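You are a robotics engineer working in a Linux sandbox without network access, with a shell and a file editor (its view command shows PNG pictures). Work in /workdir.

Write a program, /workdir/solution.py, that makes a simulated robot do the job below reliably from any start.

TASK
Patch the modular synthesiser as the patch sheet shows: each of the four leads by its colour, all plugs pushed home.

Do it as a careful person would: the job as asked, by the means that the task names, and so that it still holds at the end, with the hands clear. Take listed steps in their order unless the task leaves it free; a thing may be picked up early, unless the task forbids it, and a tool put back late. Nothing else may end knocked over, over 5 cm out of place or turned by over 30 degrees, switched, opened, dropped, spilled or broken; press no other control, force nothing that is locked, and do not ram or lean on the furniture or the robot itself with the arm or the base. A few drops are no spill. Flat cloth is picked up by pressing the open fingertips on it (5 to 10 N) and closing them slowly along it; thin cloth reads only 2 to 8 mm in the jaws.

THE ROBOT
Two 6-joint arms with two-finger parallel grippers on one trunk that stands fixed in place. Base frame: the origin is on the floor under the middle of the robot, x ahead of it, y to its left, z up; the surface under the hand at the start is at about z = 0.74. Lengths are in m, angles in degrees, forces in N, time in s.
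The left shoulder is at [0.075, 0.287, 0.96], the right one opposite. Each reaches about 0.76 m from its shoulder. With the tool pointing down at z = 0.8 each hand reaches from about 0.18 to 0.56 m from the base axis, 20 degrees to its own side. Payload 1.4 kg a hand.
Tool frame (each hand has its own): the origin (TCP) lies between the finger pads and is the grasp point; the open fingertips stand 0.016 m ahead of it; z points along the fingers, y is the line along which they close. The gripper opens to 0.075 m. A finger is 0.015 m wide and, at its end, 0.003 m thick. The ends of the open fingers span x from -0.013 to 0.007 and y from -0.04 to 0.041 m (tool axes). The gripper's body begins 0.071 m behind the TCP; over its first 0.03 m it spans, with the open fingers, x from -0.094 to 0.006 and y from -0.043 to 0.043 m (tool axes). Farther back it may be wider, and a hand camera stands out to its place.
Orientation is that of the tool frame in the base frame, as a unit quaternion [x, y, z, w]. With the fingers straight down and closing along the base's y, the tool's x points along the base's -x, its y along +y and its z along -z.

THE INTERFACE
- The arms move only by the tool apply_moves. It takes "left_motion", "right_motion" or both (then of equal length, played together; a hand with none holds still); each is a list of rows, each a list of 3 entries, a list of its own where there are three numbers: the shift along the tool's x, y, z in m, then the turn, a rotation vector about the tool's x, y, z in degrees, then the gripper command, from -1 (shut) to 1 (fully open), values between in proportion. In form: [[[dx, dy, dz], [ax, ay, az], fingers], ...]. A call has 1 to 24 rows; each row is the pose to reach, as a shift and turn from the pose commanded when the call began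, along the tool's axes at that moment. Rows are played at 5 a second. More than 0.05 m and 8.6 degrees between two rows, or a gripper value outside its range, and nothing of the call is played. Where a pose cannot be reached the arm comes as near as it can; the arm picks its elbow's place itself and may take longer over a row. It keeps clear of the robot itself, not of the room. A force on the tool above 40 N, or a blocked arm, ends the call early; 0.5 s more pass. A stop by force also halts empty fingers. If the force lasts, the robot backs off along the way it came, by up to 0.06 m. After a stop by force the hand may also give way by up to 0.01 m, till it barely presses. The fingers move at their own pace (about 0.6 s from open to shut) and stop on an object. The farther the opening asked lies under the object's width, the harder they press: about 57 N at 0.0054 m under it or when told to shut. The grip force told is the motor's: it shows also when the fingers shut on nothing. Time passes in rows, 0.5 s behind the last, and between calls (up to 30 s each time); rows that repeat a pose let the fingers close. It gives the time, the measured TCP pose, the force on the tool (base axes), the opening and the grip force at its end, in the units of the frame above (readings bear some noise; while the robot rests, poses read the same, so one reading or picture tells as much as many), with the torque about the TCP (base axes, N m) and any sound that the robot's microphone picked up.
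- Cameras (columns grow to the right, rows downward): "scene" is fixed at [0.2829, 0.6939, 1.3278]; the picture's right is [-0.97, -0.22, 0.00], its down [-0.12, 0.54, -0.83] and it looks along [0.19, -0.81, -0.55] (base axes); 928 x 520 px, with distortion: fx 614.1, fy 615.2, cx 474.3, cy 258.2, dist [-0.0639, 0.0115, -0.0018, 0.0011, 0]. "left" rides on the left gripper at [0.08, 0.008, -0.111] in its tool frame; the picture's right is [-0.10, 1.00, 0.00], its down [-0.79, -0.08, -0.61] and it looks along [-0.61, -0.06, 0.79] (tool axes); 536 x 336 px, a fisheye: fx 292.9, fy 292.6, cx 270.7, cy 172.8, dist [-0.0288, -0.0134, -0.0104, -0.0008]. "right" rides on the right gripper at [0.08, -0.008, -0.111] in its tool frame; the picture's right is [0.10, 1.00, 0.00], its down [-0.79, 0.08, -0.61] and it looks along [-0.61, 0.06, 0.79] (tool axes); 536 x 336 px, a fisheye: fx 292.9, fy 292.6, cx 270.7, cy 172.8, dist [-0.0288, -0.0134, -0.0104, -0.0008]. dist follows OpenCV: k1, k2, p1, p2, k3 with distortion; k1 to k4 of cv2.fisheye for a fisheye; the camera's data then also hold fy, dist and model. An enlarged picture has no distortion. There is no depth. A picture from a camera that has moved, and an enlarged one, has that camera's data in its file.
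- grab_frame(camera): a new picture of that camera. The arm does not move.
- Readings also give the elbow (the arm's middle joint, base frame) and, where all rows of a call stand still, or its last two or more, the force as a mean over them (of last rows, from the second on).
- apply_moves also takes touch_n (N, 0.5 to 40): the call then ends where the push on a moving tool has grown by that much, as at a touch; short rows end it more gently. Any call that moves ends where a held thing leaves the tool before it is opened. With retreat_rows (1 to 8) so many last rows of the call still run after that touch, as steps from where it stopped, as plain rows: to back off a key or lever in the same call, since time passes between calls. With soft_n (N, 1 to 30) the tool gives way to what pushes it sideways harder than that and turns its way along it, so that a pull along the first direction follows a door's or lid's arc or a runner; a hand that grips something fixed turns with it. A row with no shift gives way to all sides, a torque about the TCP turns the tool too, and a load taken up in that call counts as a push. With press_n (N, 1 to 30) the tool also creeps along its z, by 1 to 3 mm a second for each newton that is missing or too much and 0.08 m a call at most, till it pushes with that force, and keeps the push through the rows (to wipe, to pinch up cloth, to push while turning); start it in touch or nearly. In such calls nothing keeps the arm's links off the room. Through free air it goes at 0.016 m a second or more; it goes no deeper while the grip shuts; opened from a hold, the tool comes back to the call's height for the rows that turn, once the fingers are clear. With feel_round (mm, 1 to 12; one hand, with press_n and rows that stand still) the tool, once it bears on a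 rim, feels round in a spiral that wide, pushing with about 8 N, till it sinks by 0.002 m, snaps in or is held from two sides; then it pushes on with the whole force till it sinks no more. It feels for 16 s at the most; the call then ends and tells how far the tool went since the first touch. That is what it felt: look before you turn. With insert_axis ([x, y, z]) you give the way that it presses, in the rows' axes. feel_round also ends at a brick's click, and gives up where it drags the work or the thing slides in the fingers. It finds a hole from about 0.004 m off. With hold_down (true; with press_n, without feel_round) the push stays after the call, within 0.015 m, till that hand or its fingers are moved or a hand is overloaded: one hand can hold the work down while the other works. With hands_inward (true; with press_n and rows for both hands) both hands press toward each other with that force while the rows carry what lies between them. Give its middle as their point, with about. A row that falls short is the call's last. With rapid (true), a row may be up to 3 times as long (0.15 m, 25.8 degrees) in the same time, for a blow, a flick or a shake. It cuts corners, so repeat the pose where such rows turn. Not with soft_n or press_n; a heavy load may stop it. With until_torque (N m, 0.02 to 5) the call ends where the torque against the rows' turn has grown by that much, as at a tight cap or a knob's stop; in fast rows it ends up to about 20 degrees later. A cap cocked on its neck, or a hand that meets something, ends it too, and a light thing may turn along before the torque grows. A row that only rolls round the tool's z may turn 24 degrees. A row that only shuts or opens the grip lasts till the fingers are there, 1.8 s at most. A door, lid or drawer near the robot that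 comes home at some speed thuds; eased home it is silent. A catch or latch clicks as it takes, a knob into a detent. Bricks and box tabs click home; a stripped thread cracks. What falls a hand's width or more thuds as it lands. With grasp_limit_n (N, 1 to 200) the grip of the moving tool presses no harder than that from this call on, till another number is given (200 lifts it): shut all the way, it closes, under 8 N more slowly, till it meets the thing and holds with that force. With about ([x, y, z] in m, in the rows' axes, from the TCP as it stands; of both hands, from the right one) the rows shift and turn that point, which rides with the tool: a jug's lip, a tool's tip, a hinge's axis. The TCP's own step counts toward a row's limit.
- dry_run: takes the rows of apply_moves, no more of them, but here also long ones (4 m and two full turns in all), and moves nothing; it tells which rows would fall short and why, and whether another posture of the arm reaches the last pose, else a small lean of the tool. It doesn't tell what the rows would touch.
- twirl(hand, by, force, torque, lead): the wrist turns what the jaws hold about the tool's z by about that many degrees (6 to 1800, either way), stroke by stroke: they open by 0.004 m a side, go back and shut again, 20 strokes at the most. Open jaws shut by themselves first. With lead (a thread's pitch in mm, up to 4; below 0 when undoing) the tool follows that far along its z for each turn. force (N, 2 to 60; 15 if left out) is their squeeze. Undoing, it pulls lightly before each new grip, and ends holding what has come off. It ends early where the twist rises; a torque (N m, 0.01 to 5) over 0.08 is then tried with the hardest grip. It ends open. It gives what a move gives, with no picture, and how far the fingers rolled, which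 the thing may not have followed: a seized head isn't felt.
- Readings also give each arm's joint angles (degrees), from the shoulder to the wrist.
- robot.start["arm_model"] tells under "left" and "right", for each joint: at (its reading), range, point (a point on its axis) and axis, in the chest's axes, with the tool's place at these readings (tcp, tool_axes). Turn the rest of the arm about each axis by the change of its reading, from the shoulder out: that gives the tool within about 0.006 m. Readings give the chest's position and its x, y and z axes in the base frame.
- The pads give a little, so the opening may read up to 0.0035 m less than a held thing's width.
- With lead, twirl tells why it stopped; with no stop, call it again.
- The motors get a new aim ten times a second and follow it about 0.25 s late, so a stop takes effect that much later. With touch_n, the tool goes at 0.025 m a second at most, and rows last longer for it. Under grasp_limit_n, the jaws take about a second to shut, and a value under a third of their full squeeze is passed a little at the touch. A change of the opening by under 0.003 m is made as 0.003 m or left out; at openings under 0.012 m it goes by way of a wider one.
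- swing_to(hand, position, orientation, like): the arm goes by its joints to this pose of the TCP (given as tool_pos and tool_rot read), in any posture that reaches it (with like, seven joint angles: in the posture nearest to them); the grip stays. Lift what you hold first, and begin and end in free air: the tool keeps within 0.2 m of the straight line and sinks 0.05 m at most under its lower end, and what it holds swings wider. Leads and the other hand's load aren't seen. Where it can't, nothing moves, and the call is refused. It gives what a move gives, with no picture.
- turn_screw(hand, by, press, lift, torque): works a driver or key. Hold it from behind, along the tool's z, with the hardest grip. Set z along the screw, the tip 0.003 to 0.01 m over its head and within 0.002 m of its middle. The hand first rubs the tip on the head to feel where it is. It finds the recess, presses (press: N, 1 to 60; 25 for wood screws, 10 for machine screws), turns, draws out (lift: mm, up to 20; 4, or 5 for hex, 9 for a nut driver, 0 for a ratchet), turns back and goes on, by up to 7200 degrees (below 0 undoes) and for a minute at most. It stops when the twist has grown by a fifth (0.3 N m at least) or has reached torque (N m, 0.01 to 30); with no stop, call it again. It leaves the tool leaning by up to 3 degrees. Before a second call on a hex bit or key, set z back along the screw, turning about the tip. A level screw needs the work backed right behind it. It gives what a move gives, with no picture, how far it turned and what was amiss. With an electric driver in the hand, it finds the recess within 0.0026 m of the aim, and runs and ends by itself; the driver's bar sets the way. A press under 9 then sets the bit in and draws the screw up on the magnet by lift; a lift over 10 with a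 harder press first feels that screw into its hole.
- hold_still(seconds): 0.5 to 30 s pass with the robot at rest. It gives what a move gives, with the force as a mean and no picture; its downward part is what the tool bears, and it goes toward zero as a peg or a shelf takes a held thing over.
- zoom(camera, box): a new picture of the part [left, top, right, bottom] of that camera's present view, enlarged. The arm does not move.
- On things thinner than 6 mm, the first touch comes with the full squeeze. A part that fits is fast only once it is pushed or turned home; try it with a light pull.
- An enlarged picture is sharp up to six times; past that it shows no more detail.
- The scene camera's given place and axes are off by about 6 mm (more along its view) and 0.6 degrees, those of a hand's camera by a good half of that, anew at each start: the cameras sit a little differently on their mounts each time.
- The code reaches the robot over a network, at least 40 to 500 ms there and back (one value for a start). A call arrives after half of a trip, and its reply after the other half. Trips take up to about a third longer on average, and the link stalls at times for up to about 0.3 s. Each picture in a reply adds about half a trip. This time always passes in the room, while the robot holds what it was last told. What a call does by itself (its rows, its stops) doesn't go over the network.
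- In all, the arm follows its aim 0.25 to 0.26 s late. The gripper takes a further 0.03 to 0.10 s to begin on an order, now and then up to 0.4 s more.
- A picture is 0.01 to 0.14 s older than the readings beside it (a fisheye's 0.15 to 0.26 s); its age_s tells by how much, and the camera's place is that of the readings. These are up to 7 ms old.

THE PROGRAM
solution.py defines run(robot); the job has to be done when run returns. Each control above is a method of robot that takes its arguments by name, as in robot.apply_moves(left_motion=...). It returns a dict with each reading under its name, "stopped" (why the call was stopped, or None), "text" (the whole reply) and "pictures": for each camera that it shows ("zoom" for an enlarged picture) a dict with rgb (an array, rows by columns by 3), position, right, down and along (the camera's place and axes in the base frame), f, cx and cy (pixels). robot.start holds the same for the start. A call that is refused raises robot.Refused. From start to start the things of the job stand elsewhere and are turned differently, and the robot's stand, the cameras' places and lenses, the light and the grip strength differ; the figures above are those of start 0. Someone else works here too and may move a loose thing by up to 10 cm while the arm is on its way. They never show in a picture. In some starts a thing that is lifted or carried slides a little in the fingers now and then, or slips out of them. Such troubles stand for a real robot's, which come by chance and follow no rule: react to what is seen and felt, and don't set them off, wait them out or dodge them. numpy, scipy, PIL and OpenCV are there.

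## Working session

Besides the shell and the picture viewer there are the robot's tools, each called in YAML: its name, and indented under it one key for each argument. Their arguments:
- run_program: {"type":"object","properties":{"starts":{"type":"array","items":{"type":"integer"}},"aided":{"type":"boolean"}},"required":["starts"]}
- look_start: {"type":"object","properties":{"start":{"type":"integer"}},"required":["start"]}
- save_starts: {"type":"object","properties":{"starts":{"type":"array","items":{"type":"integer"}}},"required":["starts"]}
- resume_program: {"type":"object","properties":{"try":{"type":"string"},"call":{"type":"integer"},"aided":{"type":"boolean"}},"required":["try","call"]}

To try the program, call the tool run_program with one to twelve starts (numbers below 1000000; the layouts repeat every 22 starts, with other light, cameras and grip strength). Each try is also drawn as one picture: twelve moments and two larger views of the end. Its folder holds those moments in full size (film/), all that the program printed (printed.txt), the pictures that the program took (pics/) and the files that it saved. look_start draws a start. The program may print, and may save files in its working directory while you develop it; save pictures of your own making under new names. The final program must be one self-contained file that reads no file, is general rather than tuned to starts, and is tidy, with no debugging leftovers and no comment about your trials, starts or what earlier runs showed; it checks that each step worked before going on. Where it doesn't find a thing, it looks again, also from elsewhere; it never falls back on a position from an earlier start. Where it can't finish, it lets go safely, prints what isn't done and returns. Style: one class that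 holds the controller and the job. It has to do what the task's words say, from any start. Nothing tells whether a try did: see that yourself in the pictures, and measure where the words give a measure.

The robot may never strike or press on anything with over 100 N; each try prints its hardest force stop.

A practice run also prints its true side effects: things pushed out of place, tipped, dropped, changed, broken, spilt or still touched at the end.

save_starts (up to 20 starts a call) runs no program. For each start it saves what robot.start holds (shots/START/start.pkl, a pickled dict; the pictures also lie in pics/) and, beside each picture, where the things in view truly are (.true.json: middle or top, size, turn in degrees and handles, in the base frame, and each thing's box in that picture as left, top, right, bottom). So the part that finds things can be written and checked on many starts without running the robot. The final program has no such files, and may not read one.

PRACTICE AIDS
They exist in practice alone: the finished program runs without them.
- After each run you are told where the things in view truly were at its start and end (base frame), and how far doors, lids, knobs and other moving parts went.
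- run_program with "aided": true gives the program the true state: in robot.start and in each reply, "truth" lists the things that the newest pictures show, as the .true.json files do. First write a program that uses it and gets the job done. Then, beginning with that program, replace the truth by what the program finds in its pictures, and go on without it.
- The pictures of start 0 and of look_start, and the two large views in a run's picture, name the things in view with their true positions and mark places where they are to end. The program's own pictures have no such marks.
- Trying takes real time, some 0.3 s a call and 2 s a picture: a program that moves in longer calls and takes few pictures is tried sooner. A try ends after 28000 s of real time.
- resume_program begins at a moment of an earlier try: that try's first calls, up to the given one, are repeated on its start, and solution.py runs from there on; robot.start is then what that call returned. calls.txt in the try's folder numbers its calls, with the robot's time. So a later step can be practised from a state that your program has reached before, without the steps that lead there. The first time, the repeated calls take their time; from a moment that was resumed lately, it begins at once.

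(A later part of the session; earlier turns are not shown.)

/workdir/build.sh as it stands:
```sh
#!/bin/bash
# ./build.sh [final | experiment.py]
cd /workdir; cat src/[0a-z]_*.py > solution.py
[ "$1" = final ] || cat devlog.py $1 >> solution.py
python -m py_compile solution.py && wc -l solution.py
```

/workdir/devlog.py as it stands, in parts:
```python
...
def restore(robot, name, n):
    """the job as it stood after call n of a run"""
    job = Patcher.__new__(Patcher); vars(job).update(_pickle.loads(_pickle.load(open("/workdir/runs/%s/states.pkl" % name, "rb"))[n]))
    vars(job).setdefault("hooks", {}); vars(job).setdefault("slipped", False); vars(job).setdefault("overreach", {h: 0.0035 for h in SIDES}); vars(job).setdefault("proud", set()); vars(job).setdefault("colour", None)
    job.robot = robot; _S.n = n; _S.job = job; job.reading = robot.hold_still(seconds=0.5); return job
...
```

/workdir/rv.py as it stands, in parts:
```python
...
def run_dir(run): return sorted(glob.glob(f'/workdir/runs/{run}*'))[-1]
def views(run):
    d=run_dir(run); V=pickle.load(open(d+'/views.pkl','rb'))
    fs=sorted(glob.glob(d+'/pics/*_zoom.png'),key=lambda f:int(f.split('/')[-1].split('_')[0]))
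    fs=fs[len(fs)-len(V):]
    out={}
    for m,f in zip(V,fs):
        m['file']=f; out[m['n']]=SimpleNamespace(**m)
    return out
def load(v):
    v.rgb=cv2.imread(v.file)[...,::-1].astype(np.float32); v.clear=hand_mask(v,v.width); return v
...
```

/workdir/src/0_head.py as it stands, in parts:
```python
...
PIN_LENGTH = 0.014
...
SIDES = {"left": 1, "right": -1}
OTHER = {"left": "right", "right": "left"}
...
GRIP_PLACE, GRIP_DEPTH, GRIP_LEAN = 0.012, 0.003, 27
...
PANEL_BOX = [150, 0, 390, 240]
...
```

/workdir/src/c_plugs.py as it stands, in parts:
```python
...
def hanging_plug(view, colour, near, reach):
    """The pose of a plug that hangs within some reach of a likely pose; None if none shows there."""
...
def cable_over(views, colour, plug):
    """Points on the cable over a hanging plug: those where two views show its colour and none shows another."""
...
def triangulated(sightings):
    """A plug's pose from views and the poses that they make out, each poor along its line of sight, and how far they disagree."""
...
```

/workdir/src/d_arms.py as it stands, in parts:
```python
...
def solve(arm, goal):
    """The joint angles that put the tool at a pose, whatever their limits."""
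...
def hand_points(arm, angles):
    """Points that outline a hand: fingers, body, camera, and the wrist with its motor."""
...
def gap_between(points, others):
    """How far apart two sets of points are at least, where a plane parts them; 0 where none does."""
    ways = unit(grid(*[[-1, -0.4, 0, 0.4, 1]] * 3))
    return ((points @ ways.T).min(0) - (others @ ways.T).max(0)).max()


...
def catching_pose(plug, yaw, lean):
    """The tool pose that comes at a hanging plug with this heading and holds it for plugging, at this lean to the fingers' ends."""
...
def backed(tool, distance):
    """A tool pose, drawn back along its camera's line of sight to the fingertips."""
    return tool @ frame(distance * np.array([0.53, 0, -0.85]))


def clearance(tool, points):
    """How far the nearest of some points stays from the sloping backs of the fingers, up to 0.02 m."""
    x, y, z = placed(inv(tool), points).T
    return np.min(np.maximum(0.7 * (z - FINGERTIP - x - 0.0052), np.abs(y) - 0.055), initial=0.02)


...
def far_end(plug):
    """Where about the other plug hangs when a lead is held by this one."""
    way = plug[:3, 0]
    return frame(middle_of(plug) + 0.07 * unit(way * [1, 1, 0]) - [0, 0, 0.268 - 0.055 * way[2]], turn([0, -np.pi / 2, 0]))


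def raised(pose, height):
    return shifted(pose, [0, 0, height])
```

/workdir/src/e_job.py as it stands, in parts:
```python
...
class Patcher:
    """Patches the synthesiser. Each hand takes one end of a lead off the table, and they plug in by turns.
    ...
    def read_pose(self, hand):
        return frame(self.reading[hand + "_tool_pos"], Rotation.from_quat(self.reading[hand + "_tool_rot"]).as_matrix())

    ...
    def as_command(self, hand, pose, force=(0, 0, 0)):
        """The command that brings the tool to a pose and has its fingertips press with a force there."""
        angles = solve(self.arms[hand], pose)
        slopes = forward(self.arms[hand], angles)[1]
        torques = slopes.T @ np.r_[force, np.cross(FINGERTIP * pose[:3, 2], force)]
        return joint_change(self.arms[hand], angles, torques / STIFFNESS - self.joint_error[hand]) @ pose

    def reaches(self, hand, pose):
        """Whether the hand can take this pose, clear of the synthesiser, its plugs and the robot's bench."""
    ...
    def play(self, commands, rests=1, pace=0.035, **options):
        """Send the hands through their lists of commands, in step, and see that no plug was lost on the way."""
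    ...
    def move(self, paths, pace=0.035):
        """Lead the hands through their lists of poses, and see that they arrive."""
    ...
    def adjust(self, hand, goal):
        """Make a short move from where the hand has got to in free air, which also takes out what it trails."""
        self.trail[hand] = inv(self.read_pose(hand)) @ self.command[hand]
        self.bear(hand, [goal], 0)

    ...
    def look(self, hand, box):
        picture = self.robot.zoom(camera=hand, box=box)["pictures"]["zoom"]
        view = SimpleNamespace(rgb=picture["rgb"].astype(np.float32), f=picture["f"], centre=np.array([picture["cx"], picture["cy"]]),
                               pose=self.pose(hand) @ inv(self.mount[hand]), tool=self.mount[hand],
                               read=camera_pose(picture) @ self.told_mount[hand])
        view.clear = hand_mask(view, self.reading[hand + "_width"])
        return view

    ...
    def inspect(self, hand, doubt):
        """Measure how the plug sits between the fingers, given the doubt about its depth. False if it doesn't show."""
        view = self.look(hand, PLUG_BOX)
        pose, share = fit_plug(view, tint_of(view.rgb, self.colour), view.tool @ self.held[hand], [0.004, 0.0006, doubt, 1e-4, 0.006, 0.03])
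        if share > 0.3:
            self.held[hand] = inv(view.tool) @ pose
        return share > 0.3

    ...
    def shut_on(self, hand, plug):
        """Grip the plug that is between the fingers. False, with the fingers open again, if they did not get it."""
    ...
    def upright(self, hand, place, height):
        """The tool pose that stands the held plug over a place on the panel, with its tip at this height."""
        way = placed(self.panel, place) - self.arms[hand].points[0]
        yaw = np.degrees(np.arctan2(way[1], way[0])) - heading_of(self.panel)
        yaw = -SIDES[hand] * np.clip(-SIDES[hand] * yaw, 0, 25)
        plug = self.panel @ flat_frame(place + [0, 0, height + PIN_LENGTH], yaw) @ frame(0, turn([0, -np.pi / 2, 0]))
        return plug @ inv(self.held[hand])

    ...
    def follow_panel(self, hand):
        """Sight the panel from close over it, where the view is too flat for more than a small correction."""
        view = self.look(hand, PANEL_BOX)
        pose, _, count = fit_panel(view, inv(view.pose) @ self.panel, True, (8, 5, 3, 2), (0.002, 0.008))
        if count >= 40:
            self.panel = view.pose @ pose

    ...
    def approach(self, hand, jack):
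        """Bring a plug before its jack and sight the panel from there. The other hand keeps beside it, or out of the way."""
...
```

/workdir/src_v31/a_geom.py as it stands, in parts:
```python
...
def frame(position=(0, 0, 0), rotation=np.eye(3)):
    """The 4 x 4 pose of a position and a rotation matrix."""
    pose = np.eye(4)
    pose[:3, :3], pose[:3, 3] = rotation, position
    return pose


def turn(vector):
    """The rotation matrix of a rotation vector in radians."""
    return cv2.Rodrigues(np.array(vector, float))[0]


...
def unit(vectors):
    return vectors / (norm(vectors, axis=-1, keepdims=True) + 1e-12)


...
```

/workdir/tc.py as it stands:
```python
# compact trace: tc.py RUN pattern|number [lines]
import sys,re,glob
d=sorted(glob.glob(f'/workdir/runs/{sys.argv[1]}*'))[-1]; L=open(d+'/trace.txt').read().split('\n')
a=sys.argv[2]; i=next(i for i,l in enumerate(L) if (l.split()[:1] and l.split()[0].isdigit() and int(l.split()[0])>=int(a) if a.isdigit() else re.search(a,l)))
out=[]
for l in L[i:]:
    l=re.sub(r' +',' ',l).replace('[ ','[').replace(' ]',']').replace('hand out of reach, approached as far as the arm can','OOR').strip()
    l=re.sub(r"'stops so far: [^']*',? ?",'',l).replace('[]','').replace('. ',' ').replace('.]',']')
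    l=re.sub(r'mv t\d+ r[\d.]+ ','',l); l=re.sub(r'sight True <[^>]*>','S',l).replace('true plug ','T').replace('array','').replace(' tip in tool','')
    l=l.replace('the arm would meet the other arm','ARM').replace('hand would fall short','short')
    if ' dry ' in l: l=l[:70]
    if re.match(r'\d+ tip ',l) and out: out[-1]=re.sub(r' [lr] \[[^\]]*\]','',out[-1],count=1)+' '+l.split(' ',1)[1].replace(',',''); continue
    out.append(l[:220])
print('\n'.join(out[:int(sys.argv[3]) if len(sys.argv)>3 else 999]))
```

```bash
cd /workdir && python sm.py 032 && python tc.py 032_start145 114 60 | cut -c1-200
```

```text
032_start128
 R@20 lC UNHOOK@40 cr cl | r@104 t1 h1 e0 n1 12/0 ok . g-0.0 | l@128 t1 h1 e0 n3 19/0.0 ok . g-0.0 
 B@161 rB UNHOOK@181 cl cr | l@245 t0 h1 e0 n4 19/2.0 ok . g0.0 | r@268 t0 h1 e0 n3 19/0.0 ok . g-0.1 
 Y@297 rB cl | r@347 t1 h1 e0 n3 19/0.0 ok . g-0.2 | l@369 LEAN!@398  LEAN!@400  [400 gauge RuntimeError('a yellow plug does not sit right in the fingers')] 
 Y@406 RETAKE lC! lC! lC! lC! lC! lC!  [433 retake RuntimeError('the left hand got no hold of a yellow plug')] 
 Y@435 RETAKE lC! lC! lC! lC! lC! lC!  [462 retake RuntimeError('the left hand got no hold of a yellow plug')] 
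 Y@464 RETAKE lC! lC! lC! lC! lC! lC!  [491 retake RuntimeError('the left hand got no hold of a yellow plug')] 
 Y@493 RETAKE lC! lC! lC! lC! lC! lC!  [520 retake RuntimeError('the left hand got no hold of a yellow plug')] 
 G@522 lC cr cl | l@589 t0 h1 e0 n7 19/0.0 ok . g-0.1 | r@621 t0 h1 e0 n3 19/0.0 ok . g-0.0 
 Y@657 RETAKE lC! lC! lC! lC! lC! lC!  [684 retake RuntimeError('the left hand got no hold of a yellow plug')] 
 Y@686 RETAKE lC! lC! lC! lC! lC! lC!  [713 retake RuntimeError('the left hand got no hold of a yellow plug')] 
 Y@715 RETAKE lC! lC! lC! lC! lC! lC!  [742 retake RuntimeError('the left hand got no hold of a yellow plug')] 
 Y@744 RETAKE lC! lC! lC! lC! lC! lC!  [771 retake RuntimeError('the left hand got no hold of a yellow plug')] 
 Y@773 RETAKE lC! lC! lC! lC! lC! lC!  [801 retake RuntimeError('the left hand got no hold of a yellow plug')] 
032_start129
 R@20 rC  STOP@42 cl cr | l@88 t0 h1 e0 n2 16/0 ok . g-0.1 | r@111 t0 h1 e0 n8 19/-2.0 ok . g-0.0 
 B@141 rB cl | r@192 t0 h1 e0 n14 22/3.5 ok . g0.0 | l@233 t1 h1 e0 n3 19/0.0 ok . g0.0 
 Y@256 rB cl | r@306 t0 h1 e0 n2 16/0 ok . g-0.2 | l@331 t2 h1 e6 n17 22/-7.0 ok . g1.6 
 G@377 lB cr | l@421 t1 h3 e0 n14 22/3.5 ok . g0.0 | r@508 t1 h1 e0 n14 22/3.5 ok . g0.0 
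032_start133
 R@20 lB UNHOOK@40 cr cl | r@104 t0 h1 e0 n8 19/-2.0 ok . g-0.0 | l@135 t0 h1 e0 n3 19/0.0 ok . g-0.1 
 B@162 rB cl cr | l@229 t0 h1 e0 n3 19/0.0 ok . g0.0 | r@257 t1 h1 e0 n11 22/0.0 ok . g0.0 
 Y@292 rB cl | r@336 t1 h1 e0 n3 19/0.0 ok . g-0.2 | l@358 t0 h1 e0 n2 16/0 ok . g0.0 
 G@382 lB cr  LEAN!@427  LEAN!@430 cr | l@456 t1 h1 e0 n4 19/2.0 ok . g-0.0 | r@483 t0 h1 e0 n2 16/0 ok . g0.0 
032_start136
 R@20 lC  STOP@42  STOP@43  STOP@44 SNAG@46  [46 lift_lead RuntimeError('the lead is caught under the synthesiser')] 
 R@52 lC UNHOOK@72  [74 pinch_case RuntimeError('the right hand did not get where it was sent'] 
 R@80 lC UNHOOK@101 cr cl | r@214 t1 h1 e0 n2 16/0 ok . g-0.1 | l@237 t0 h1 e0 n7 19/0.0 ok . g-0.1 
 B@268 lB  STOP@290  STOP@291  STOP@292 SNAG@293  [293 lift_lead RuntimeError('the lead is caught under the synthesiser')] 
 B@299 rC UNHOOK@321 cl cr | l@401 t1 h2 e0 n1 12/0 ok . g-0.1 | r@454 t0 h1 e0 n3 19/0.0 ok . g-0.1 
 Y@477 rB cl cr | r@544 t1 h1 e0 n2 16/0 ok . g-0.2 | l@567 t0 h1 e0 n1 12/0 ok . g0.1 
 G@592 lB cr | l@637 t1 h1 e0 n3 19/0.0 ok . g-0.1 | r@668 t0 h1 e0 n2 16/0 ok . g0.0 
032_start139
 R@20 lB cr | l@64 t1 h1 e0 n6 19/2.0 ok . g-0.1 | r@95 t0 h1 e0 n2 16/0 ok . g-0.0 
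 B@121 lB  STOP@144  STOP@145  STOP@146 SNAG@147  [147 lift_lead RuntimeError('the lead is caught under the synthesiser')] 
 B@153 rC UNHOOK@175  STOP@188  STOP@189  STOP@190 SNAG@191  [195 lift_lead RuntimeError('the lead does not come out from under the synt] 
 B@201 rC UNHOOK@223  [225 pinch_case RuntimeError('the left hand did not get where it was sent')] 
 B@231 rC! rC! rC! rC THUD@298 !  [301 pick_up RuntimeError('no hand got hold of a blue plug')] 
 B@304 rC UNHOOK@339 cl cr | l@424 t1 h1 e0 n2 16/0 ok . g-0.0 | r@449 t2 h1 e0 n2 16/0 ok . g-0.1 
 Y@471 rB  STOP@494  STOP@495  STOP@496 SNAG@497  [497 lift_lead RuntimeError('the lead is caught under the synthesiser')] 
 Y@503 rC UNHOOK@524 cl cr | r@625 t1 h1 e0 n1 12/0 ok . g-0.3 | l@649 t0 h1 e0 n1 12/0 ok . g0.0 
 G@676 lB UNHOOK@696 cr cl | l@760 t0 h1 e0 n2 16/0 ok . g-0.2 | r@781 t1 h1 e0 n3 19/0.0 ok . g0.1 
032_start145
 R@20 lB  STOP@42  STOP@43  STOP@44 SNAG@45  [45 lift_lead RuntimeError('the lead is caught under the synthesiser')] 
 R@51 lC UNHOOK@72 cr cl [197 catch RuntimeError('the left hand did not catch the hanging plug')] 
 R@203 lC UNHOOK@223 cr cl | r@305 t1 h1 e0 n7 19/0.0 ok . g0.0 | l@335 t0 h1 e0 n3 19/0.0 ok . g0.0 
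 B@359 rB UNHOOK@379 cl cr | l@443 t1 h2 e0 n4 19/2.0 ok . g0.1 | r@503 t1 h1 e0 n3 19/0.0 ok . g-0.0 
 Y@530 rB cl cr | r@600 t0 h1 e0 n2 16/0 ok . g-0.1 | l@623 t1 h1 e0 n4 19/2.0 ok . g0.3 
 G@653 lB  STOP@675  STOP@676  STOP@677 SNAG@678  [678 lift_lead RuntimeError('the lead is caught under the synthesiser')] 
 G@684 lC UNHOOK@705 cr cl | l@806 t3 h1 e0 n4 19/2.0 ok . g-0.2 | r@831 t1 h1 e0 n3 19/0.0 ok . g-0.1 
114 6 l [335.1 180.2 901.8] [-54.9 50.1 -5.1] F[-1.7 0.3 0.3] w40.0 g0
114 > catch left
115 2 r [343.4 40.8 1129] [-21.3 -19.4 69.7] F[0.4 -0.2 0] w9.0 g58
115 > locate_hanging left
117 5 l [382.4 115.8 911.8] [-78.1 57.3 -6.1] F[0.9 0.6 -0.2] w75.0 g0
118 hanging <[417.3 2.2 912] h6> lean [21.4 2.3] err [2.1 -37.4 1.3] true tilt 29
120 5 l [361.9 103.2 978.5] [-52.8 55.9 -5.3] F[1 -0.5 -0.2] w75.0 g0
121 hanging <[427.8 11.5 903] h-6> lean [15.7 -1.6] err [11.5 -28.8 -7.4] true tilt 29
123 5 l [325.1 91.8 975.3] [-28.4 54.3 -3.9] F[1.2 -0.2 0.6] w75.0 g0
124 hanging <[416.4 34.5 910.7] h-33> lean [20.7 -13.3] err [1 -7.9 -0.3] true tilt 29
124 < locate_hanging [[_,<[417.3 2.2 912] h6>],[_,<[427.8 11.5 903] h-6>],[_,<[416.4 34.5 910.7] h-33>]]
125 2 l [324.7 92.4 974.5] [-28.6 54.3 -3.8] F[0.4 -0.6 -0.1] w40.0 g0
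126 9 l [335.3 163.9 900.9] [-54.9 50.1 -5.4] F[-2.3 -0.7 -1.4] w40.0 g0
127 5 r [364.4 59.3 1131.1] [-46.3 -20 69.9] F[1.1 0.1 0.4] w8.7 g58
127 > locate_hanging left
129 5 l [382.7 116.8 913] [-78.6 57.4 -5.6] F[-1.2 0.7 -0.1] w75.0 g0
130 hanging <[427 1.3 908.4] h1> lean [12.4 0.2] err [-0.9 -26.6 -0.9] true tilt 30
132 5 l [371.2 102.1 973.7] [-52.6 55.4 -5.8] F[0 0.6 -1.3] w75.0 g0
133 hanging <[434.3 8.2 905.5] h-45> lean [3.6 -3.6] err [4.9 -20.5 -3.5] true tilt 30
135 5 l [335.3 81 974.5] [-28.6 54.5 -3.4] F[0.1 1 -0.6] w75.0 g0
136 hanging <[428.7 23.2 909.9] h-61> lean [10.9 -20] err [0.6 -8.3 0.1] true tilt 30
136 < locate_hanging [[_,<[427 1.3 908.4] h1>],[_,<[434.3 8.2 905.5] h-45>],[_,<[428.7 23.2 909.9] h-61>]]
137 2 l [335 81.2 974.1] [-28.4 54.4 -3.8] F[0.9 -0.7 -0.6] w40.0 g0
138 9 l [336.2 163.5 902.6] [-55 50 -5.3] F[-0.6 0.4 0.7] w40.0 g0
139 5 r [340.4 41.6 1132.5] [-21.1 -19.2 70.5] F[-1 -0.1 -0.6] w8.7 g58
139 > locate_hanging left
141 5 l [382 117.3 917.2] [-78.8 57.6 -5.3] F[1.3 -0.1 -1] w75.0 g0
142 hanging <[414.3 3.1 914.8] h5> lean [21.1 2] err [2 -35.6 1.1] true tilt 28
144 5 l [359.4 103.8 981.1] [-52.4 55.6 -5.9] F[-0.1 -0.3 0] w75.0 g0
145 hanging <[425.2 12.7 906.6] h-9> lean [14.2 -2.2] err [11.7 -26.7 -6.8] true tilt 28
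147 5 l [323 94.2 978.6] [-28.3 54.4 -4] F[2.5 -1.7 1.3] w75.0 g0
148 hanging <[412.8 33.7 914] h-33> lean [21.4 -14.1] err [0.5 -7.8 -0.1] true tilt 28
148 < locate_hanging [[_,<[414.3 3.1 914.8] h5>],[_,<[425.2 12.7 906.6] h-9>],[_,<[412.8 33.7 914] h-33>]]
149 2 l [322.6 94 978.1] [-28.3 54.4 -4] F[0.7 0.4 0.6] w40.0 g0
150 9 l [335.1 167.9 902.7] [-54.5 50.2 -5.4] F[-1.4 -1.5 0.8] w40.0 g0
151 24 r [395 -28.7 1123.4] [64.7 19.2 -39.8] F[2.7 3.4 3] w8.7 g58
152 8 r [413.5 -52.2 1119.5] [94.1 -7 -70.1] F[0.9 1.2 -0.3] w8.7 g58
152 > locate_hanging left
154 5 l [380.1 119.9 914.1] [-78.5 57.4 -5.5] F[-1.4 0.2 -0.5] w75.0 g0
155 hanging <[424.9 0.6 908.1] h-173> lean [-25.6 -3.3] err [-4.6 -6 -2] true tilt 34
157 5 l [361.2 101.3 974.5] [-52.4 55.7 -5.8] F[0.2 0.3 0.3] w75.0 g0
158 hanging <[426 -1.9 909.7] h-177> lean [-19.9 -1] err [-2.5 -8.1 0.1] true tilt 34
160 3 l [343.6 82.1 975.7] [-40.5 54.5 -4.8] F[1.4 -0.8 0.5] w75.0 g0
161 hanging <[436.9 -13.1 907.6] h158> lean [-22.5 9.1] err [8 -17.5 -2.3] true tilt 34
161 < locate_hanging [[_,<[424.9 0.6 908.1] h-173>],[_,<[426 -1.9 909.7] h-177>],[_,<[436.9 -13.1 907.6] h158>]]
162 2 l [343.2 82.2 976.2] [-40.2 54.7 -5.2] F[0.4 -0.1 -0.4] w40.0 g0
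163 8 l [333 163.7 902.8] [-54.7 50.1 -5.5] F[-0.4 0.3 -0.2] w40.0 g0
164 9 r [449.1 -17.8 1123] [143.8 -8.3 -71.5] F[0 -0.2 -0.2] w8.7 g58
164 > locate_hanging left
166 5 l [378.5 114.1 914] [-78.7 57.6 -5.6] F[-0.2 0.7 -0.7] w75.0 g0
167 hanging <[420.6 1.1 909.9] h-177> lean [-31.7 -1.8] err [-0.9 -28.3 -0.8] true tilt 34
169 5 l [352.5 97.9 976.7] [-53.3 55.9 -5.2] F[0.7 0.3 0.3] w75.0 g0
170 hanging <[426.5 11.6 906.9] h-175> lean [-32.9 -2.7] err [4.7 -17.8 -3.9] true tilt 34
172 5 l [319.4 83.2 974.7] [-28.8 54.5 -3.6] F[0.8 -0.6 0.2] w75.0 g0
173 hanging <[422.8 22 910] h-165> lean [-31 -8.3] err [1.4 -8.5 -0.7] true tilt 34
173 < locate_hanging [[_,<[420.6 1.1 909.9] h-177>],[_,<[426.5 11.6 906.9] h-175>],[_,<[422.8 22 910] h-165>]]
174 2 l [318.6 83.3 974.6] [-28.2 54.5 -3.9] F[0.5 -0.3 0.6] w40.0 g0
175 9 l [334.9 165.3 903.1] [-55.1 50 -5.1] F[-0.5 0.7 0.6] w40.0 g0
176 24 r [384.9 39.8 1130.7] [-19.6 23.3 50.9] F[2.3 2.5 2.5] w8.7 g58
177 9 r [363.5 58.4 1130.6] [-46.1 -19.9 70] F[1.2 -0.5 0.2] w8.7 g58
```

```bash
cd /workdir && cat tv.py && cat > t46.py <<'EOF'
# why way_in finds nothing: t46.py RUN hand n1 n2 n3
exec(open('rv.py').read().split("if __name__")[0])
run,hand=sys.argv[1:3]; ns=list(map(int,sys.argv[3:]))
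S=pickle.load(open(run_dir(run)+'/states.pkl','rb')); V=views(run)
j=Patcher.__new__(Patcher); vars(j).update(pickle.loads(S[ns[-1]]))
other=OTHER[hand]
hp=j.command[other]
plug=far_end(hp@j.held[other]); sg=[]
for n in ns:
    v=load(V[n]); s=hanging_plug(v,j.colour,plug,0.12); sg.append((v,s)); plug=triangulated(sg)[0]
print(plug[:3,3]*1e3,plug[:3,0])
cable=cable_over([v for v,_ in sg],j.colour,plug); print(len(cable)); print((cable[::max(len(cable)//12,1)]-plug[:3,3])*1e3)
oo=hand_points(j.arms[other],solve(j.arms[other],hp))
for lean in (27,21):
  for yaw in SIDES[hand]*np.arange(-110,-9,10):
    t=catching_pose(plug,yaw,lean)
    print(lean,yaw,'gap %.1f'%(clearance(t,cable)*1e3),[j.reaches(hand,backed(t,d)) for d in (0.07,0.035,0)],'arm %.0f'%(1e3*min(gap_between(hand_points(j.arms[hand],solve(j.arms[hand],backed(t,d))),oo) for d in (0.07,0.035,0))))
EOF
python t46.py 032_start145 left 118 121 124; python t46.py 032_start145 left 155 158 161
```

```text
import pickle,glob,time,sys
exec(''.join(open(f).read() for f in sorted(glob.glob('/workdir/src/[0a-e]*.py'))))
np.set_printoptions(suppress=True,linewidth=200,precision=3)
def mkview(pic,state=None,hand=None):
    v=SimpleNamespace(rgb=pic['rgb'].astype(np.float32),f=pic['f'],centre=np.array([pic['cx'],pic['cy']]))
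    R=Rotation.from_matrix(np.array([pic['right'],pic['down'],pic['along']]).T).as_matrix()
    v.pose=frame(pic['position'],R)
    if hand in('left','right'):
        v.T=frame(state[hand+'_tool_pos'],Rotation.from_quat(state[hand+'_tool_rot']).as_matrix())
        v.tool=inv(v.pose)@v.T
        v.clear=hand_mask(v,state[hand+'_width'])
    else: v.clear=np.ones(v.rgb.shape[:2],np.float32)
    return v
SY={5:(0.565,0.130,-3.0),6:(0.548,0.047,4.2),19:(0.523,-0.122,-3.0),14:(0.521,-0.0725,-1.4)}
[412.397  36.133 910.52 ] [ 0.395 -0.251  0.884]
1200
[[-37.867  16.736 101.489]
 [-19.867  -4.264 116.489]
 [-13.867 -13.264 141.489]
 [ -7.867 -25.264 136.489]
 [ -1.867 -40.264 131.489]
 [  4.133 -55.264 136.489]
 [  7.133 -16.264 106.489]
 [ 13.133 -70.264 131.489]
 [ 16.133 -31.264 126.489]
 [ 25.133 -55.264 126.489]
 [ 37.133 -73.264 131.489]
 [ 49.133 -88.264 136.489]]
27 -110 gap 2.6 [False, False, False] arm 79
27 -100 gap -1.1 [False, False, True] arm 68
27 -90 gap -4.9 [True, True, True] arm 59
27 -80 gap -11.3 [True, True, True] arm 50
27 -70 gap -16.7 [True, True, True] arm 39
27 -60 gap -22.0 [True, True, True] arm 28
27 -50 gap -29.6 [True, True, True] arm 10
27 -40 gap -41.7 [True, True, True] arm 0
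27 -30 gap -54.5 [True, True, True] arm 0
27 -20 gap -54.5 [True, True, True] arm 0
27 -10 gap -50.8 [True, True, True] arm 0
21 -110 gap 7.4 [False, False, False] arm 90
21 -100 gap 3.9 [False, True, True] arm 77
21 -90 gap 0.8 [True, True, True] arm 66
21 -80 gap -4.5 [True, True, True] arm 55
21 -70 gap -11.6 [True, True, True] arm 44
21 -60 gap -18.8 [True, True, True] arm 32
21 -50 gap -29.2 [True, True, True] arm 17
21 -40 gap -41.7 [True, True, True] arm 0
21 -30 gap -54.5 [True, True, True] arm 0
21 -20 gap -49.9 [True, True, True] arm 0
21 -10 gap -43.6 [True, True, True] arm 0
[426.462  -3.149 909.92 ] [-0.456  0.204  0.866]
1580
[[-66.927  94.646 106.264]
 [-36.927  52.646 136.264]
 [-27.927  22.646  96.264]
 [-24.927  46.646 131.264]
 [-18.927  10.646  86.264]
 [-12.927  16.646 156.264]
 [ -3.927  -1.354 176.264]
 [  5.073   7.646 151.264]
 [ 17.073   7.646 146.264]
 [ 35.073 -37.354 156.264]
 [ 50.073 -49.354 171.264]
 [ 68.073 -82.354 176.264]
 [ 89.073 -97.354 181.264]]
27 -110 gap -24.8 [True, True, True] arm 75
27 -100 gap -28.9 [True, True, True] arm 74
27 -90 gap -30.6 [True, True, True] arm 81
27 -80 gap -29.9 [True, True, True] arm 79
27 -70 gap -27.3 [False, True, True] arm 74
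27 -60 gap -22.6 [False, False, True] arm 72
27 -50 gap -13.5 [False, False, True] arm 70
27 -40 gap -6.3 [False, False, False] arm 67
27 -30 gap -0.2 [False, False, False] arm 72
27 -20 gap 6.1 [False, False, False] arm 72
27 -10 gap 14.4 [False, False, True] arm 68
21 -110 gap -9.8 [True, True, True] arm 87
21 -100 gap -13.8 [True, True, True] arm 85
21 -90 gap -15.4 [True, True, True] arm 91
21 -80 gap -14.8 [False, True, True] arm 90
21 -70 gap -12.2 [False, False, True] arm 84
21 -60 gap -8.0 [False, False, False] arm 84
21 -50 gap -2.6 [False, False, False] arm 81
21 -40 gap 3.8 [False, False, False] arm 77
21 -30 gap 11.1 [False, False, False] arm 82
21 -20 gap 19.1 [False, False, False] arm 83
21 -10 gap 20.0 [False, False, False] arm 78
```

```bash
cd /workdir && cat x5.py; for s in 128 129 133 136 139 145; do echo $s; grep -n "> release\|> seat\|> gap_under\|> approach" runs/032_start$s/trace.txt | head -5 | cut -c1-100; done; python tc.py 032_start128 369 75 | cut -c1-170
```

```text
def experiment(robot):
    j = restore(robot, "026_start134", 21)
    def tell(tag):
        print(tag, [(np.round(np.array(t['centre'])*1e3).astype(int).tolist(), t['tilt'], t['yaw']+90) for t in _S.truth if t['name']==j.colour+' patch plug'])
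    for colour, hand, how in (("yellow", "right", j.carrying_grasp), ("blue", "left", j.plugging_grasp), ("green", "left", j.carrying_grasp)):
        j.colour = colour; other = OTHER[hand]
        plug, _, _ = j.choose_plug(hand, 0); j.park(other, plug[1, 3])
        if not j.pick(hand, plug, how): print("no pick"); continue
        start = j.pose(hand)
        j.move({hand: [raised(start, 0.1), j.station(hand, 0.35, 0.05, 1.06, -55, 25)]}, 0.02)
        print("holder", j.pose(hand)[:3, 3].round(3), tool_angles(j.pose(hand)).round())
        for k, st in enumerate(((0.3, 0.1, 0.89, -25, 25), (0.31, 0.06, 0.84, -10, 50), (0.35, 0.13, 0.85, -55, 45))):
            j.send({other: [j.station(other, *st)]}); j.look(other, WIDE_BOX); tell(colour)
        j.park(other)
        j.move({hand: [raised(start, 0.12), raised(start, 0.004)]}, 0.02); del j.held[hand]; j.leave_plug(hand)
128
122:104    > seat right [-12.  75.   0.]
123:104     > approach right [-12.  75.   0.]
158:123    > release right [-12.  75.   0.]
163:126     > gap_under right [-12.  75.   0.]
167:128    > seat left [-12. 135.   0.]
129
100: 88    > seat left [-12. 135.   0.]
101: 88     > approach left [-12. 135.   0.]
137:106    > release left [-12. 135.   0.]
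142:109     > gap_under left [-12. 135.   0.]
146:111    > seat right [-12.  75.   0.]
133
122:104    > seat right [-12.  75.   0.]
123:104     > approach right [-12.  75.   0.]
179:130    > release right [-12.  75.   0.]
184:133     > gap_under right [-12.  75.   0.]
188:135    > seat left [-12. 135.   0.]
136
250:214    > seat right [-12.  75.   0.]
251:214     > approach right [-12.  75.   0.]
287:232    > release right [-12.  75.   0.]
292:235     > gap_under right [-12.  75.   0.]
296:237    > seat left [-12. 135.   0.]
139
71: 64    > seat left [-12. 135.   0.]
72: 64     > approach left [-12. 135.   0.]
125: 90    > release left [-12. 135.   0.]
130: 93     > gap_under left [-12. 135.   0.]
134: 95    > seat right [-12.  75.   0.]
145
344:305    > seat right [-12.  75.   0.]
345:305     > approach right [-12.  75.   0.]
397:330    > release right [-12.  75.   0.]
402:333     > gap_under right [-12.  75.   0.]
406:335    > seat left [-12. 135.   0.]
369 3 r [409.5 -49.5 885.7] [30.6 60.8 -4.6] F[1.7 0.6 -0.7] w49.5 g0
369 > seat left [-45 60 0]
369 > approach left [-45 60 0]
370 11 r [306.4 -239.7 969.2] [3 -3.9 0.4] F[1.9 -0.5 -0.4] w74.6 g0
371 5 l [421.3 65.7 849.8] [-22.5 67.8 -2.2] F[-0.9 0.2 0.6] w8.6 g52
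372 S pitch 0.0 tip [-86.2 66.4 31.9] T[431 58 854] tilt 1
372 > find_hole left [-45 60 0] [0,0,0]
372 > aim left [-45 60 0]
373 5 l [460 61.4 829.9] [-19.9 68 -5] F[-0.3 0.9 1.4] w8.6 g52
374 inspect True grip [11.4 0 1.7] axis 19.4 0.4
375 sight False <[524.3 -7.1 798.2] h0> pitch 0.1 tip [-47.8 59.7 11.8] T[469 52 834] tilt 0
376 3 l [461.1 62.1 823.5] [-19.5 68.2 -5.8] F[0.1 0.1 -0.7] w8.6 g52
377 sight False <[524.3 -7.1 798.5] h0> pitch 0.1 tip [-46.5 60.1 5.4] T[470 53 828] tilt 0
378 2 l [459.1 64.5 821] [-20.6 68.3 -4.6] F[0.5 -0.4 1.5] w8.6 g52
379 sight False <[524.3 -6.6 799.3] h0> pitch 0.1 tip [-48.5 62.3 2.4] T[468 56 825] tilt 0
379 < aim [909.3 -416.1 -0]
380 8 l [458.9 65.7 816.7] [-20.5 68 -4.7] F[-1.5 0.6 4.4] w8.6 g52
381 sight False <[524.3 -6.6 799.3] h0> pitch 0.4 tip [-48.7 63.5 -1.9] T[468 56 822] tilt 0
381 < find_hole True
381 > ease_in left
382 5 [-20.1 69.3 -5.2] F[-1.7 1.1 6.7] w8.6 g52 tip [-46.8 62.5 -2.5] (([469. 55. 822]) 1)
383 sight False <[524.3 -6.6 799.3] h0> pitch -0.8 tip [-46.8 62.5 -2.5] T[469 55 822] tilt 1
384 6 [-20.2 69 -5] F[-3.5 1.7 9] w8.6 g52 tip [-47 62.5 -3.4] (([470. 55. 822]) 1)
385 sight False <[524.3 -6.6 799.3] h0> pitch -0.5 tip [-47 62.5 -3.4] T[470 55 822] tilt 1
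386 3 [-20.5 66.6 -4.5] F[-3.4 0.7 9.2] w8.6 g52 tip [-47 62.9 -3.4] (([471. 55. 822]) 4)
387 sight False <[524.3 -6.6 799.3] h0> pitch 1.6 tip [-47 62.9 -3.4] T[471 55 822] tilt 4
388 3 [-18.7 72 -6.7] F[-2 1.2 9] w8.6 g51 tip [-47 62.4 -3.4] (([469. 56. 822]) 1)
389 sight False <[524.3 -6.6 799.3] h0> pitch -3.1 tip [-47 62.4 -3.4] T[469 56 822] tilt 1
390 4 [-21.1 63.7 -3.9] F[-2.5 0.8 8.4] w8.6 g51 tip [-46.5 62.6 -3.4] (([472. 54. 822]) 7)
391 sight False <[524.3 -6.6 799.3] h0> pitch 4.2 tip [-46.5 62.6 -3.4] T[472 54 822] tilt 8
392 4 [-16.6 75.3 -9.1] F[-1.3 1.7 9.1] w8.6 g52 tip [-46.2 61.2 -3.4] (([468. 56. 822]) 3)
393 sight False <[524.3 -6.6 799.3] h0> pitch -6.0 tip [-46.2 61.2 -3.4] T[468 56 822] tilt 3
393 > draw_out left
394 17 l [458.1 66.5 833.3] [-16.8 74.4 -8.4] F[0.6 0.5 -0.3] w8.6 g52
395 2 l [457.9 67.4 832.7] [-17 74.3 -8.1] F[0.2 0.6 -0.4] w8.6 g52
395 < draw_out True
396 4 l [428.1 64.2 848.2] [-19.9 68.6 -5] F[-0.3 0.2 -0.7] w8.6 g52
396 > gauge
397 12 l [375.6 108.1 869.7] [-21.8 47.4 -2.8] F[0.1 0.4 -0.3] w8.6 g52 r [375.4 -44.7 881.4] [29.3 49.2 -3.2] F[0.1 0.7 0.9] w74.6 g0
398 lean False grip [10.7 0 1.2] axis 14.1 0.4 tilt 26.1 26
399 3 l [374.7 108.3 890.2] [-22 47.4 -2.7] F[0.3 -0.2 -0.8] w8.6 g52 r [375.3 -45.1 894.4] [29.5 48.7 -3.3] F[0.1 0.2 -0.3] w74.6 g0
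400 lean False grip [10.8 0 1.2] axis 14.1 0.4 tilt 26.1 26
400 ! gauge RuntimeError('a yellow plug does not sit right in the fingers')
400 ! seat RuntimeError('a yellow plug does not sit right in the fingers')
400 ! plug_in RuntimeError('a yellow plug does not sit right in the fingers')
400 > back_off
401 2 l [373.2 108.5 889.2] [-22.1 47 -2.6] F[-0.5 -0.2 -0.7] w8.6 g52
402 17 r [305.6 -399.5 968.5] [2.8 -3.3 0.8] F[-0.4 0.7 -0.6] w74.6 g0
402 > lay_down
403 9 l [310.5 110 869.7] [-17 -2.5 -0.6] F[-2.4 1.2 -0.5] w8.6 g52
404 7 l [311.5 108.8 771] [-16.9 -2.2 -0.6] F[-0.1 -0.8 0.4] w8.6 g52
405 2 l [310.2 109.3 770] [-17 -2.4 -0.5] F[-0.7 0.6 -0.1] w21.5 g0
406 8 l [308.1 110.9 887.1] [-16.9 -3 -0.3] F[0.4 -0.7 0.3] w21.5 g0
406 > take_lead 1
406 > find_panel
407 10 l [385.1 120.6 995] [-7.6 21.8 -1.2] F[-2.8 0.9 -1.4] w21.5 g0 r [384.5 -121.7 1000.1] [13.3 23.6 -1.1] F[0.1 -0.5 -0.4] w74.6 g0
409 < find_panel [[_,<[-89.1 -104.9 372.1] h59>],[_,<[77.4 -110.8 379.5] h121>]]
409 > retake left
409 > survey
410 6 l [325.1 121.2 1000.6] [2.5 -2.5 -1.1] F[1.2 0.1 0.9] w21.5 g0 r [326 -121 1000.2] [3.1 -0.9 0.9] F[-0.5 -1.1 -0.4] w74.6 g0
412 < survey [[<[447.9 67.2 745.1] h43>],[_,_]]
413 5 r [306.8 -238.2 967.2] [2.9 -4.1 0.4] F[0 -0.1 0.9] w74.6 g0
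413 > pick left <[447.9 67.2 745.1] h43> carrying_grasp
413 < pick False
413 > survey
414 5 l [325.2 121.4 1000.4] [2.7 -2.5 -1] F[-0.5 0.6 0] w60.4 g0 r [325 -120.4 999.1] [3.2 -1 0.9] F[-2.9 -2 -1.5] w74.6 g0
416 < survey [[<[446.9 66.5 745.1] h11>],[_,_]]
417 5 r [304.8 -239.8 968] [2.5 -4.2 0.4] F[1 0.5 0] w74.6 g0
417 > pick left <[446.9 66.5 745.1] h11> carrying_grasp
417 < pick False
417 > survey
418 5 l [324.8 121.7 1000.6] [3 -2.5 -1] F[-0.5 -0.9 -0.6] w60.4 g0 r [326.2 -121.4 1000.2] [2.9 -0.9 1.1] F[-0.1 -1.6 -0.6] w74.6 g0
420 < survey [[<[447.3 66.7 745.1] h11>],[_,_]]
421 5 r [307.2 -242 966.7] [2.7 -4.2 0.4] F[0.3 -0.2 0.9] w74.6 g0
421 > pick left <[447.3 66.7 745.1] h11> carrying_grasp
```

```bash
cd /workdir && cat > t47.py <<'EOF'
# find_hole stretches: progress along ahead, z, true z
import sys,re,glob,numpy as np
for d in sorted(sum((glob.glob(f'/workdir/runs/{a}*') for a in sys.argv[1:]),[])):
    print(d.split('/')[-1]); on=False
    for l in open(d+'/trace.txt'):
        w=l.split()
        if len(w)<2: continue
        if 'sight' in l and 'tip [' in l:
            tip=np.array(re.search(r'tip \[(.*?)\]',l).group(1).split(),float); m=re.search(r'true plug \[(.*?)\]',l); tz=float(m.group(1).split()[2]) if m else 0
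            if on: cur+=' %.1f/%.1f/%d'%((tip-start)@ahead,tip[2],tz-822)
        if '< aim' in l:
            ahead=np.array(re.search(r'\[(.*?)\]',l).group(1).split(),float)/1e3; start=tip; on=True; cur='  @%s z0 %.1f/%d:'%(w[0],tip[2],tz-822)
        if '< find_hole' in l: cur+=' '+w[3][0]; 
        if '< find_hole False' in l or '> push_home' in l and on or '> draw_out' in l and on: print(cur[:130]); on=False
EOF
python t47.py 032
```

```text
032_start128
  @113 z0 1.8/2: 0.0/-0.1/0 3.6/-4.9/-5 T 2.7/-6.9/-7
  @140 z0 1.0/1: -0.5/-0.2/0 4.3/-0.9/-1 5.9/-4.0/-4 T 5.8/-4.2/-4 5.4/-7.2/-7
  @252 z0 1.2/1: 2.6/-3.6/-3 T 2.1/-6.4/-5
  @280 z0 1.9/2: 1.3/-0.4/0 4.4/-3.6/-3 T 4.6/-5.1/-5
  @354 z0 2.7/3: 1.4/-3.7/-4 T 1.3/-7.1/-7
  @379 z0 2.4/3: -0.7/-1.9/0 T 1.5/-2.5/0 1.3/-3.4/0 1.1/-3.4/0 1.3/-3.4/0 1.7/-3.4/0 2.5/-3.4/0
  @602 z0 2.2/3: 0.2/-1.5/0 T 2.0/-5.5/-4
  @637 z0 0.9/1: 1.1/-0.0/0 4.2/-1.4/-1 T 4.3/-6.2/-6
032_start129
  @95 z0 2.9/3: -0.2/-0.6/0 3.3/-4.7/-4 T 2.9/-8.6/-8
  @119 z0 1.6/2: 0.9/-0.8/0 4.1/-4.2/-4 T 3.7/-6.0/-4
  @203 z0 1.8/2: 0.3/-0.1/0 4.7/-2.8/-3 T 4.9/-4.0/-4 5.1/-5.0/-5
  @241 z0 4.9/5: 1.7/-2.0/-1 T 2.2/-5.5/-4
  @315 z0 3.0/3: -0.7/-0.1/0 3.5/-3.6/-4 T 3.1/-4.9/-5
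  @339 z0 3.2/3: 1.1/-1.2/0 T 2.5/-2.0/0 1.8/-3.2/0 2.1/-3.0/0 2.3/-3.1/0 4.5/-7.3/-5
  @432 z0 0.9/1: -1.1/-0.2/0 1.0/-0.2/0 4.6/-0.2/0 8.2/-0.3/0 F
  @455 z0 -0.2/0: 0.5/-0.3/0 3.7/-0.3/0 6.2/-0.3/0 10.9/-0.3/0 F
  @478 z0 0.2/2: -0.8/-0.1/0 3.9/-3.0/-3 T 3.3/-4.0/-4 2.4/-4.7/-5
  @516 z0 4.6/5: 1.4/-3.2/-3 T 1.4/-5.5/-4
032_start133
  @113 z0 3.6/3: -1.3/-0.0/0 2.2/-3.5/-4 T 1.3/-4.5/-4
  @145 z0 3.2/3: -0.1/-0.1/0 3.6/-3.8/-4 T 3.3/-4.7/-5
  @240 z0 3.9/4: 0.2/-0.9/0 3.7/-4.7/-4 T 3.1/-5.7/-4
  @267 z0 3.2/3: 0.2/-0.4/0 1.8/-4.0/-4 T 1.7/-4.7/-5
  @343 z0 3.1/3: 1.6/-1.6/-1 T 2.1/-6.2/-6
  @366 z0 4.8/5: 1.3/-1.0/0 4.0/-4.2/-4 T 3.4/-7.4/-6
  @465 z0 2.8/3: 1.5/-1.1/-1 3.2/-3.9/-4 T 2.8/-4.9/-5
  @493 z0 2.5/3: 0.9/-0.7/-1 2.1/-4.6/-4 T 1.6/-7.0/-7
032_start136
  @221 z0 2.8/3: 0.5/-0.3/0 2.5/-4.5/-4 T 1.9/-7.4/-7
  @247 z0 3.0/3: 0.6/0.4/0 4.4/-4.0/-4 T 4.0/-5.3/-4
  @410 z0 0.6/1: -0.6/-1.2/0 T -0.9/-1.7/0 -1.4/-2.7/0 -1.2/-2.6/0 -1.3/-2.5/0 -1.1/-2.8/0 -1.1/-2.6/0
  @439 z0 1.2/0: 2.1/0.2/0 6.8/-2.5/-3 T 6.5/-7.5/-8
  @462 z0 4.7/5: 1.5/-3.2/-3 T 2.5/-4.8/-5
  @551 z0 4.7/5: 0.3/-0.3/0 2.4/-4.4/-4 T 2.3/-7.3/-7
  @577 z0 2.0/2: 0.6/-0.1/0 5.3/-3.9/-4 T 4.7/-7.0/-7
  @649 z0 2.6/3: 0.2/-0.2/0 3.6/-3.7/-4 T 3.2/-4.2/-4 2.5/-7.8/-8
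  @684 z0 2.7/3: -2.3/-0.5/0 1.7/-0.5/0 4.6/-3.3/-3 T 4.5/-3.8/-3 4.5/-4.9/-4
032_start139
  @73 z0 2.6/4: -0.7/-0.1/1 3.4/-3.4/-3 T 3.4/-4.4/-4 2.9/-7.6/-7
  @105 z0 1.6/2: 0.6/-0.8/0 4.1/-5.2/-4 T 3.0/-6.3/-4
  @433 z0 2.0/2: 0.3/-0.0/0 4.5/-4.0/-4 T 4.2/-6.6/-7
  @457 z0 3.8/4: 1.3/-1.6/-1 T 2.0/-5.9/-6
  @634 z0 3.1/3: -0.3/-0.2/0 2.6/-4.6/-4 T 2.2/-7.5/-7
  @661 z0 1.7/2: 0.3/-0.8/0 3.4/-4.7/-4 T 2.8/-8.3/-7
  @767 z0 4.7/5: 0.9/-2.5/-2 T 1.0/-5.3/-5
  @789 z0 3.7/4: 1.6/-2.9/-2 T 1.2/-5.8/-5
032_start145
  @316 z0 1.3/1: 1.9/-1.4/-1 T 3.1/-5.5/-4
  @344 z0 4.3/5: 0.3/-1.3/0 T 2.4/-5.1/-3
  @452 z0 1.9/3: 0.1/-1.6/0 T 0.3/-2.5/0 -0.1/-3.5/0 -0.3/-3.3/0 -0.2/-3.8/0 -0.3/-3.4/0 -0.1/-3.9/0
  @485 z0 1.1/1: 0.9/-0.9/0 5.3/-1.7/-1 T 5.9/-5.1/-4
  @513 z0 1.9/2: -0.2/-0.1/0 3.2/-4.2/-4 T 3.7/-5.5/-5
  @607 z0 2.3/2: -0.8/-0.2/0 4.1/-2.4/-2 T 4.0/-4.5/-4
  @635 z0 2.4/2: -1.5/-0.9/0 3.5/-3.3/-3 T 3.2/-4.8/-3
  @815 z0 3.5/4: 0.9/-1.2/-1 T 1.9/-4.9/-5
  @841 z0 1.7/2: 0.1/-1.2/0 3.5/-3.7/-2 T 3.1/-5.4/-3
```

```bash
cd /workdir && cat > x6.py <<'EOF'

def experiment(robot):
    n = int(round(robot.start["time"] * 10))
    for name, k in (("032_start128", 128), ("032_start129", 111), ("032_start133", 135), ("032_start139", 95)):
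        st = _pickle.loads(_pickle.load(open("/workdir/runs/%s/states.pkl" % name, "rb"))[k])
        if all(norm(st["command"][h][:3, 3] - robot.start[h + "_tool_pos"]) < 0.008 for h in SIDES): break
    print(name)
    j = restore(robot, name, k)
    (colour, hand), jack = list(j.seated.items())[-1]
    def tell(tag):
        j.look(hand, PANEL_BOX)
        print(tag, j.reading[hand + "_force"], (j.tip(hand) * 1e3).round(1), [(t["name"][:5], np.round(np.array(t['centre'])*1e3).astype(int).tolist(), t['tilt']) for t in _S.truth if t['name']==j.colour+' patch plug' or "synth" in t["name"]], j.reading["text"].split("\n")[-1][:60] if "sound" in j.reading["text"] else "")
    plug = frame(0, turn([0, -np.pi / 2, 0]))
    j.held[hand] = inv(catching_pose(plug, 0, GRIP_LEAN)) @ plug
    del j.seated[colour, hand]
    j.opening[hand] = 0.05
    j.approach(hand, jack)
    grasp = j.upright(hand, jack, -PIN_LENGTH)
    j.opening[hand] = 0.022
    j.move({hand: [grasp @ frame([0, 0, -0.04]), grasp @ frame([0, 0, -0.012])]}, 0.015)
    j.follow_panel(hand)
    grasp = j.upright(hand, jack, -PIN_LENGTH)
    j.adjust(hand, grasp)
    print(j.shut_on(hand, grasp @ j.held.pop(hand)))
    tell("grip")
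    pose = j.pose(hand)
    way = np.r_[0.2 * unit(pose[:2, 2]), -1]
    for force in range(8, 30, 3):
        j.play({hand: [j.as_command(hand, raised(pose, 0.003), -force * way)]}, pace=0.02)
        tell(force)
        if j.pose(hand)[2, 3] > pose[2, 3] + 0.02 or j.reading["stopped"]: break
    j.play({hand: [j.read_pose(hand)]})
    j.inspect(hand, 0.003)
    tell("end")
EOF
./build.sh x6.py
```

```text
1857 solution.py
```

resume_program:
  try: "032_start129"
  call: 111
  aided: true

```text
start 129: the program ran to its end; ended at 135 s after 9 calls; force stops 0; side effects: ms red lead a is still touched; ms red lead b is still touched; picture: runs/033_start129/film.png
truly, at the start (base frame, m): red synthesiser lead middle [0.428, -0.061, 0.743]; red patch plug middle [0.335, -0.074, 0.745], turned -69.0 degrees; red patch plug middle [0.351, -0.115, 0.746], turned -69.0 degrees; yellow synthesiser lead middle [0.337, -0.23, 0.743]; yellow patch plug middle [0.249, -0.262, 0.745], turned -56.0 degrees; yellow patch plug middle [0.273, -0.299, 0.745], turned -57.0 degrees; green synthesiser lead middle [0.339, 0.062, 0.743]; green patch plug middle [0.279, 0.135, 0.745], turned -126.0 degrees; green patch plug middle [0.253, 0.099, 0.745], turned -126.0 degrees; blue synthesiser lead middle [0.338, -0.133, 0.743]; blue patch plug middle [0.245, -0.135, 0.745], turned -75.0 degrees; blue patch plug middle [0.256, -0.178, 0.745], turned -75.0 degrees; amplifier knob middle [0.539, -0.243, 0.805], turned to -0.0 degrees (shut -135.0, open 135.0); envelope knob middle [0.542, -0.183, 0.805], turned to -0.0 degrees (shut -135.0, open 135.0); wave knob middle [0.545, -0.123, 0.805], turned to -0.0 degrees (shut -135.0, open 135.0); modular synthesiser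 middle [0.523, -0.122, 0.77], turned -93.0 degrees
truly, at the end (base frame, m): red synthesiser lead middle [0.488, -0.05, 0.89]; red patch plug middle [0.427, -0.123, 0.854], turned 34.0 degrees; red patch plug middle [0.518, 0.014, 0.808], turned -52.0 degrees; yellow synthesiser lead middle [0.337, -0.23, 0.743]; yellow patch plug middle [0.249, -0.262, 0.745], turned -56.0 degrees; yellow patch plug middle [0.273, -0.299, 0.745], turned -57.0 degrees; green synthesiser lead middle [0.339, 0.062, 0.743]; green patch plug middle [0.279, 0.135, 0.745], turned -126.0 degrees; green patch plug middle [0.253, 0.099, 0.745], turned -126.0 degrees; blue synthesiser lead middle [0.338, -0.133, 0.743]; blue patch plug middle [0.245, -0.135, 0.745], turned -75.0 degrees; blue patch plug middle [0.256, -0.178, 0.745], turned -76.0 degrees; oscillator knob middle [0.551, -0.003, 0.805], turned to 0.0 degrees (shut -135.0, open 135.0); filter knob middle [0.548, -0.063, 0.805], turned to 0.0 degrees (shut -135.0, open 135.0); wave knob middle [0.545, -0.123, 0.805], turned to 0.0 degrees (shut -135.0, open 135.0); modular synthesiser middle [0.523, -0.122, 0.77], turned -93.0 degrees
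truly, parts that move: amplifier knob turns from -135 (shut) to 135 (open) degrees: -0 at the start, -0 to -0 on the way, -0 at the end; envelope knob turns from -135 (shut) to 135 (open) degrees: -0 at the start, -0 to -0 on the way, 0 at the end; wave knob turns from -135 (shut) to 135 (open) degrees: -0 at the start, -0 to -0 on the way, 0 at the end; filter knob turns from -135 (shut) to 135 (open) degrees: -0 at the start, -0 to -0 on the way, 0 at the end; oscillator knob turns from -135 (shut) to 135 (open) degrees: -0 at the start, -0 to -0 on the way, 0 at the end
032_start129
True
FAILED KeyError('tilt')
calls 120 real 255
```

```bash
cd /workdir && sed -i "s/t\['tilt'\]) for t in _S.truth/t.get('tilt')) for t in _S.truth/" x6.py && ./build.sh x6.py
```

```text
1857 solution.py
```

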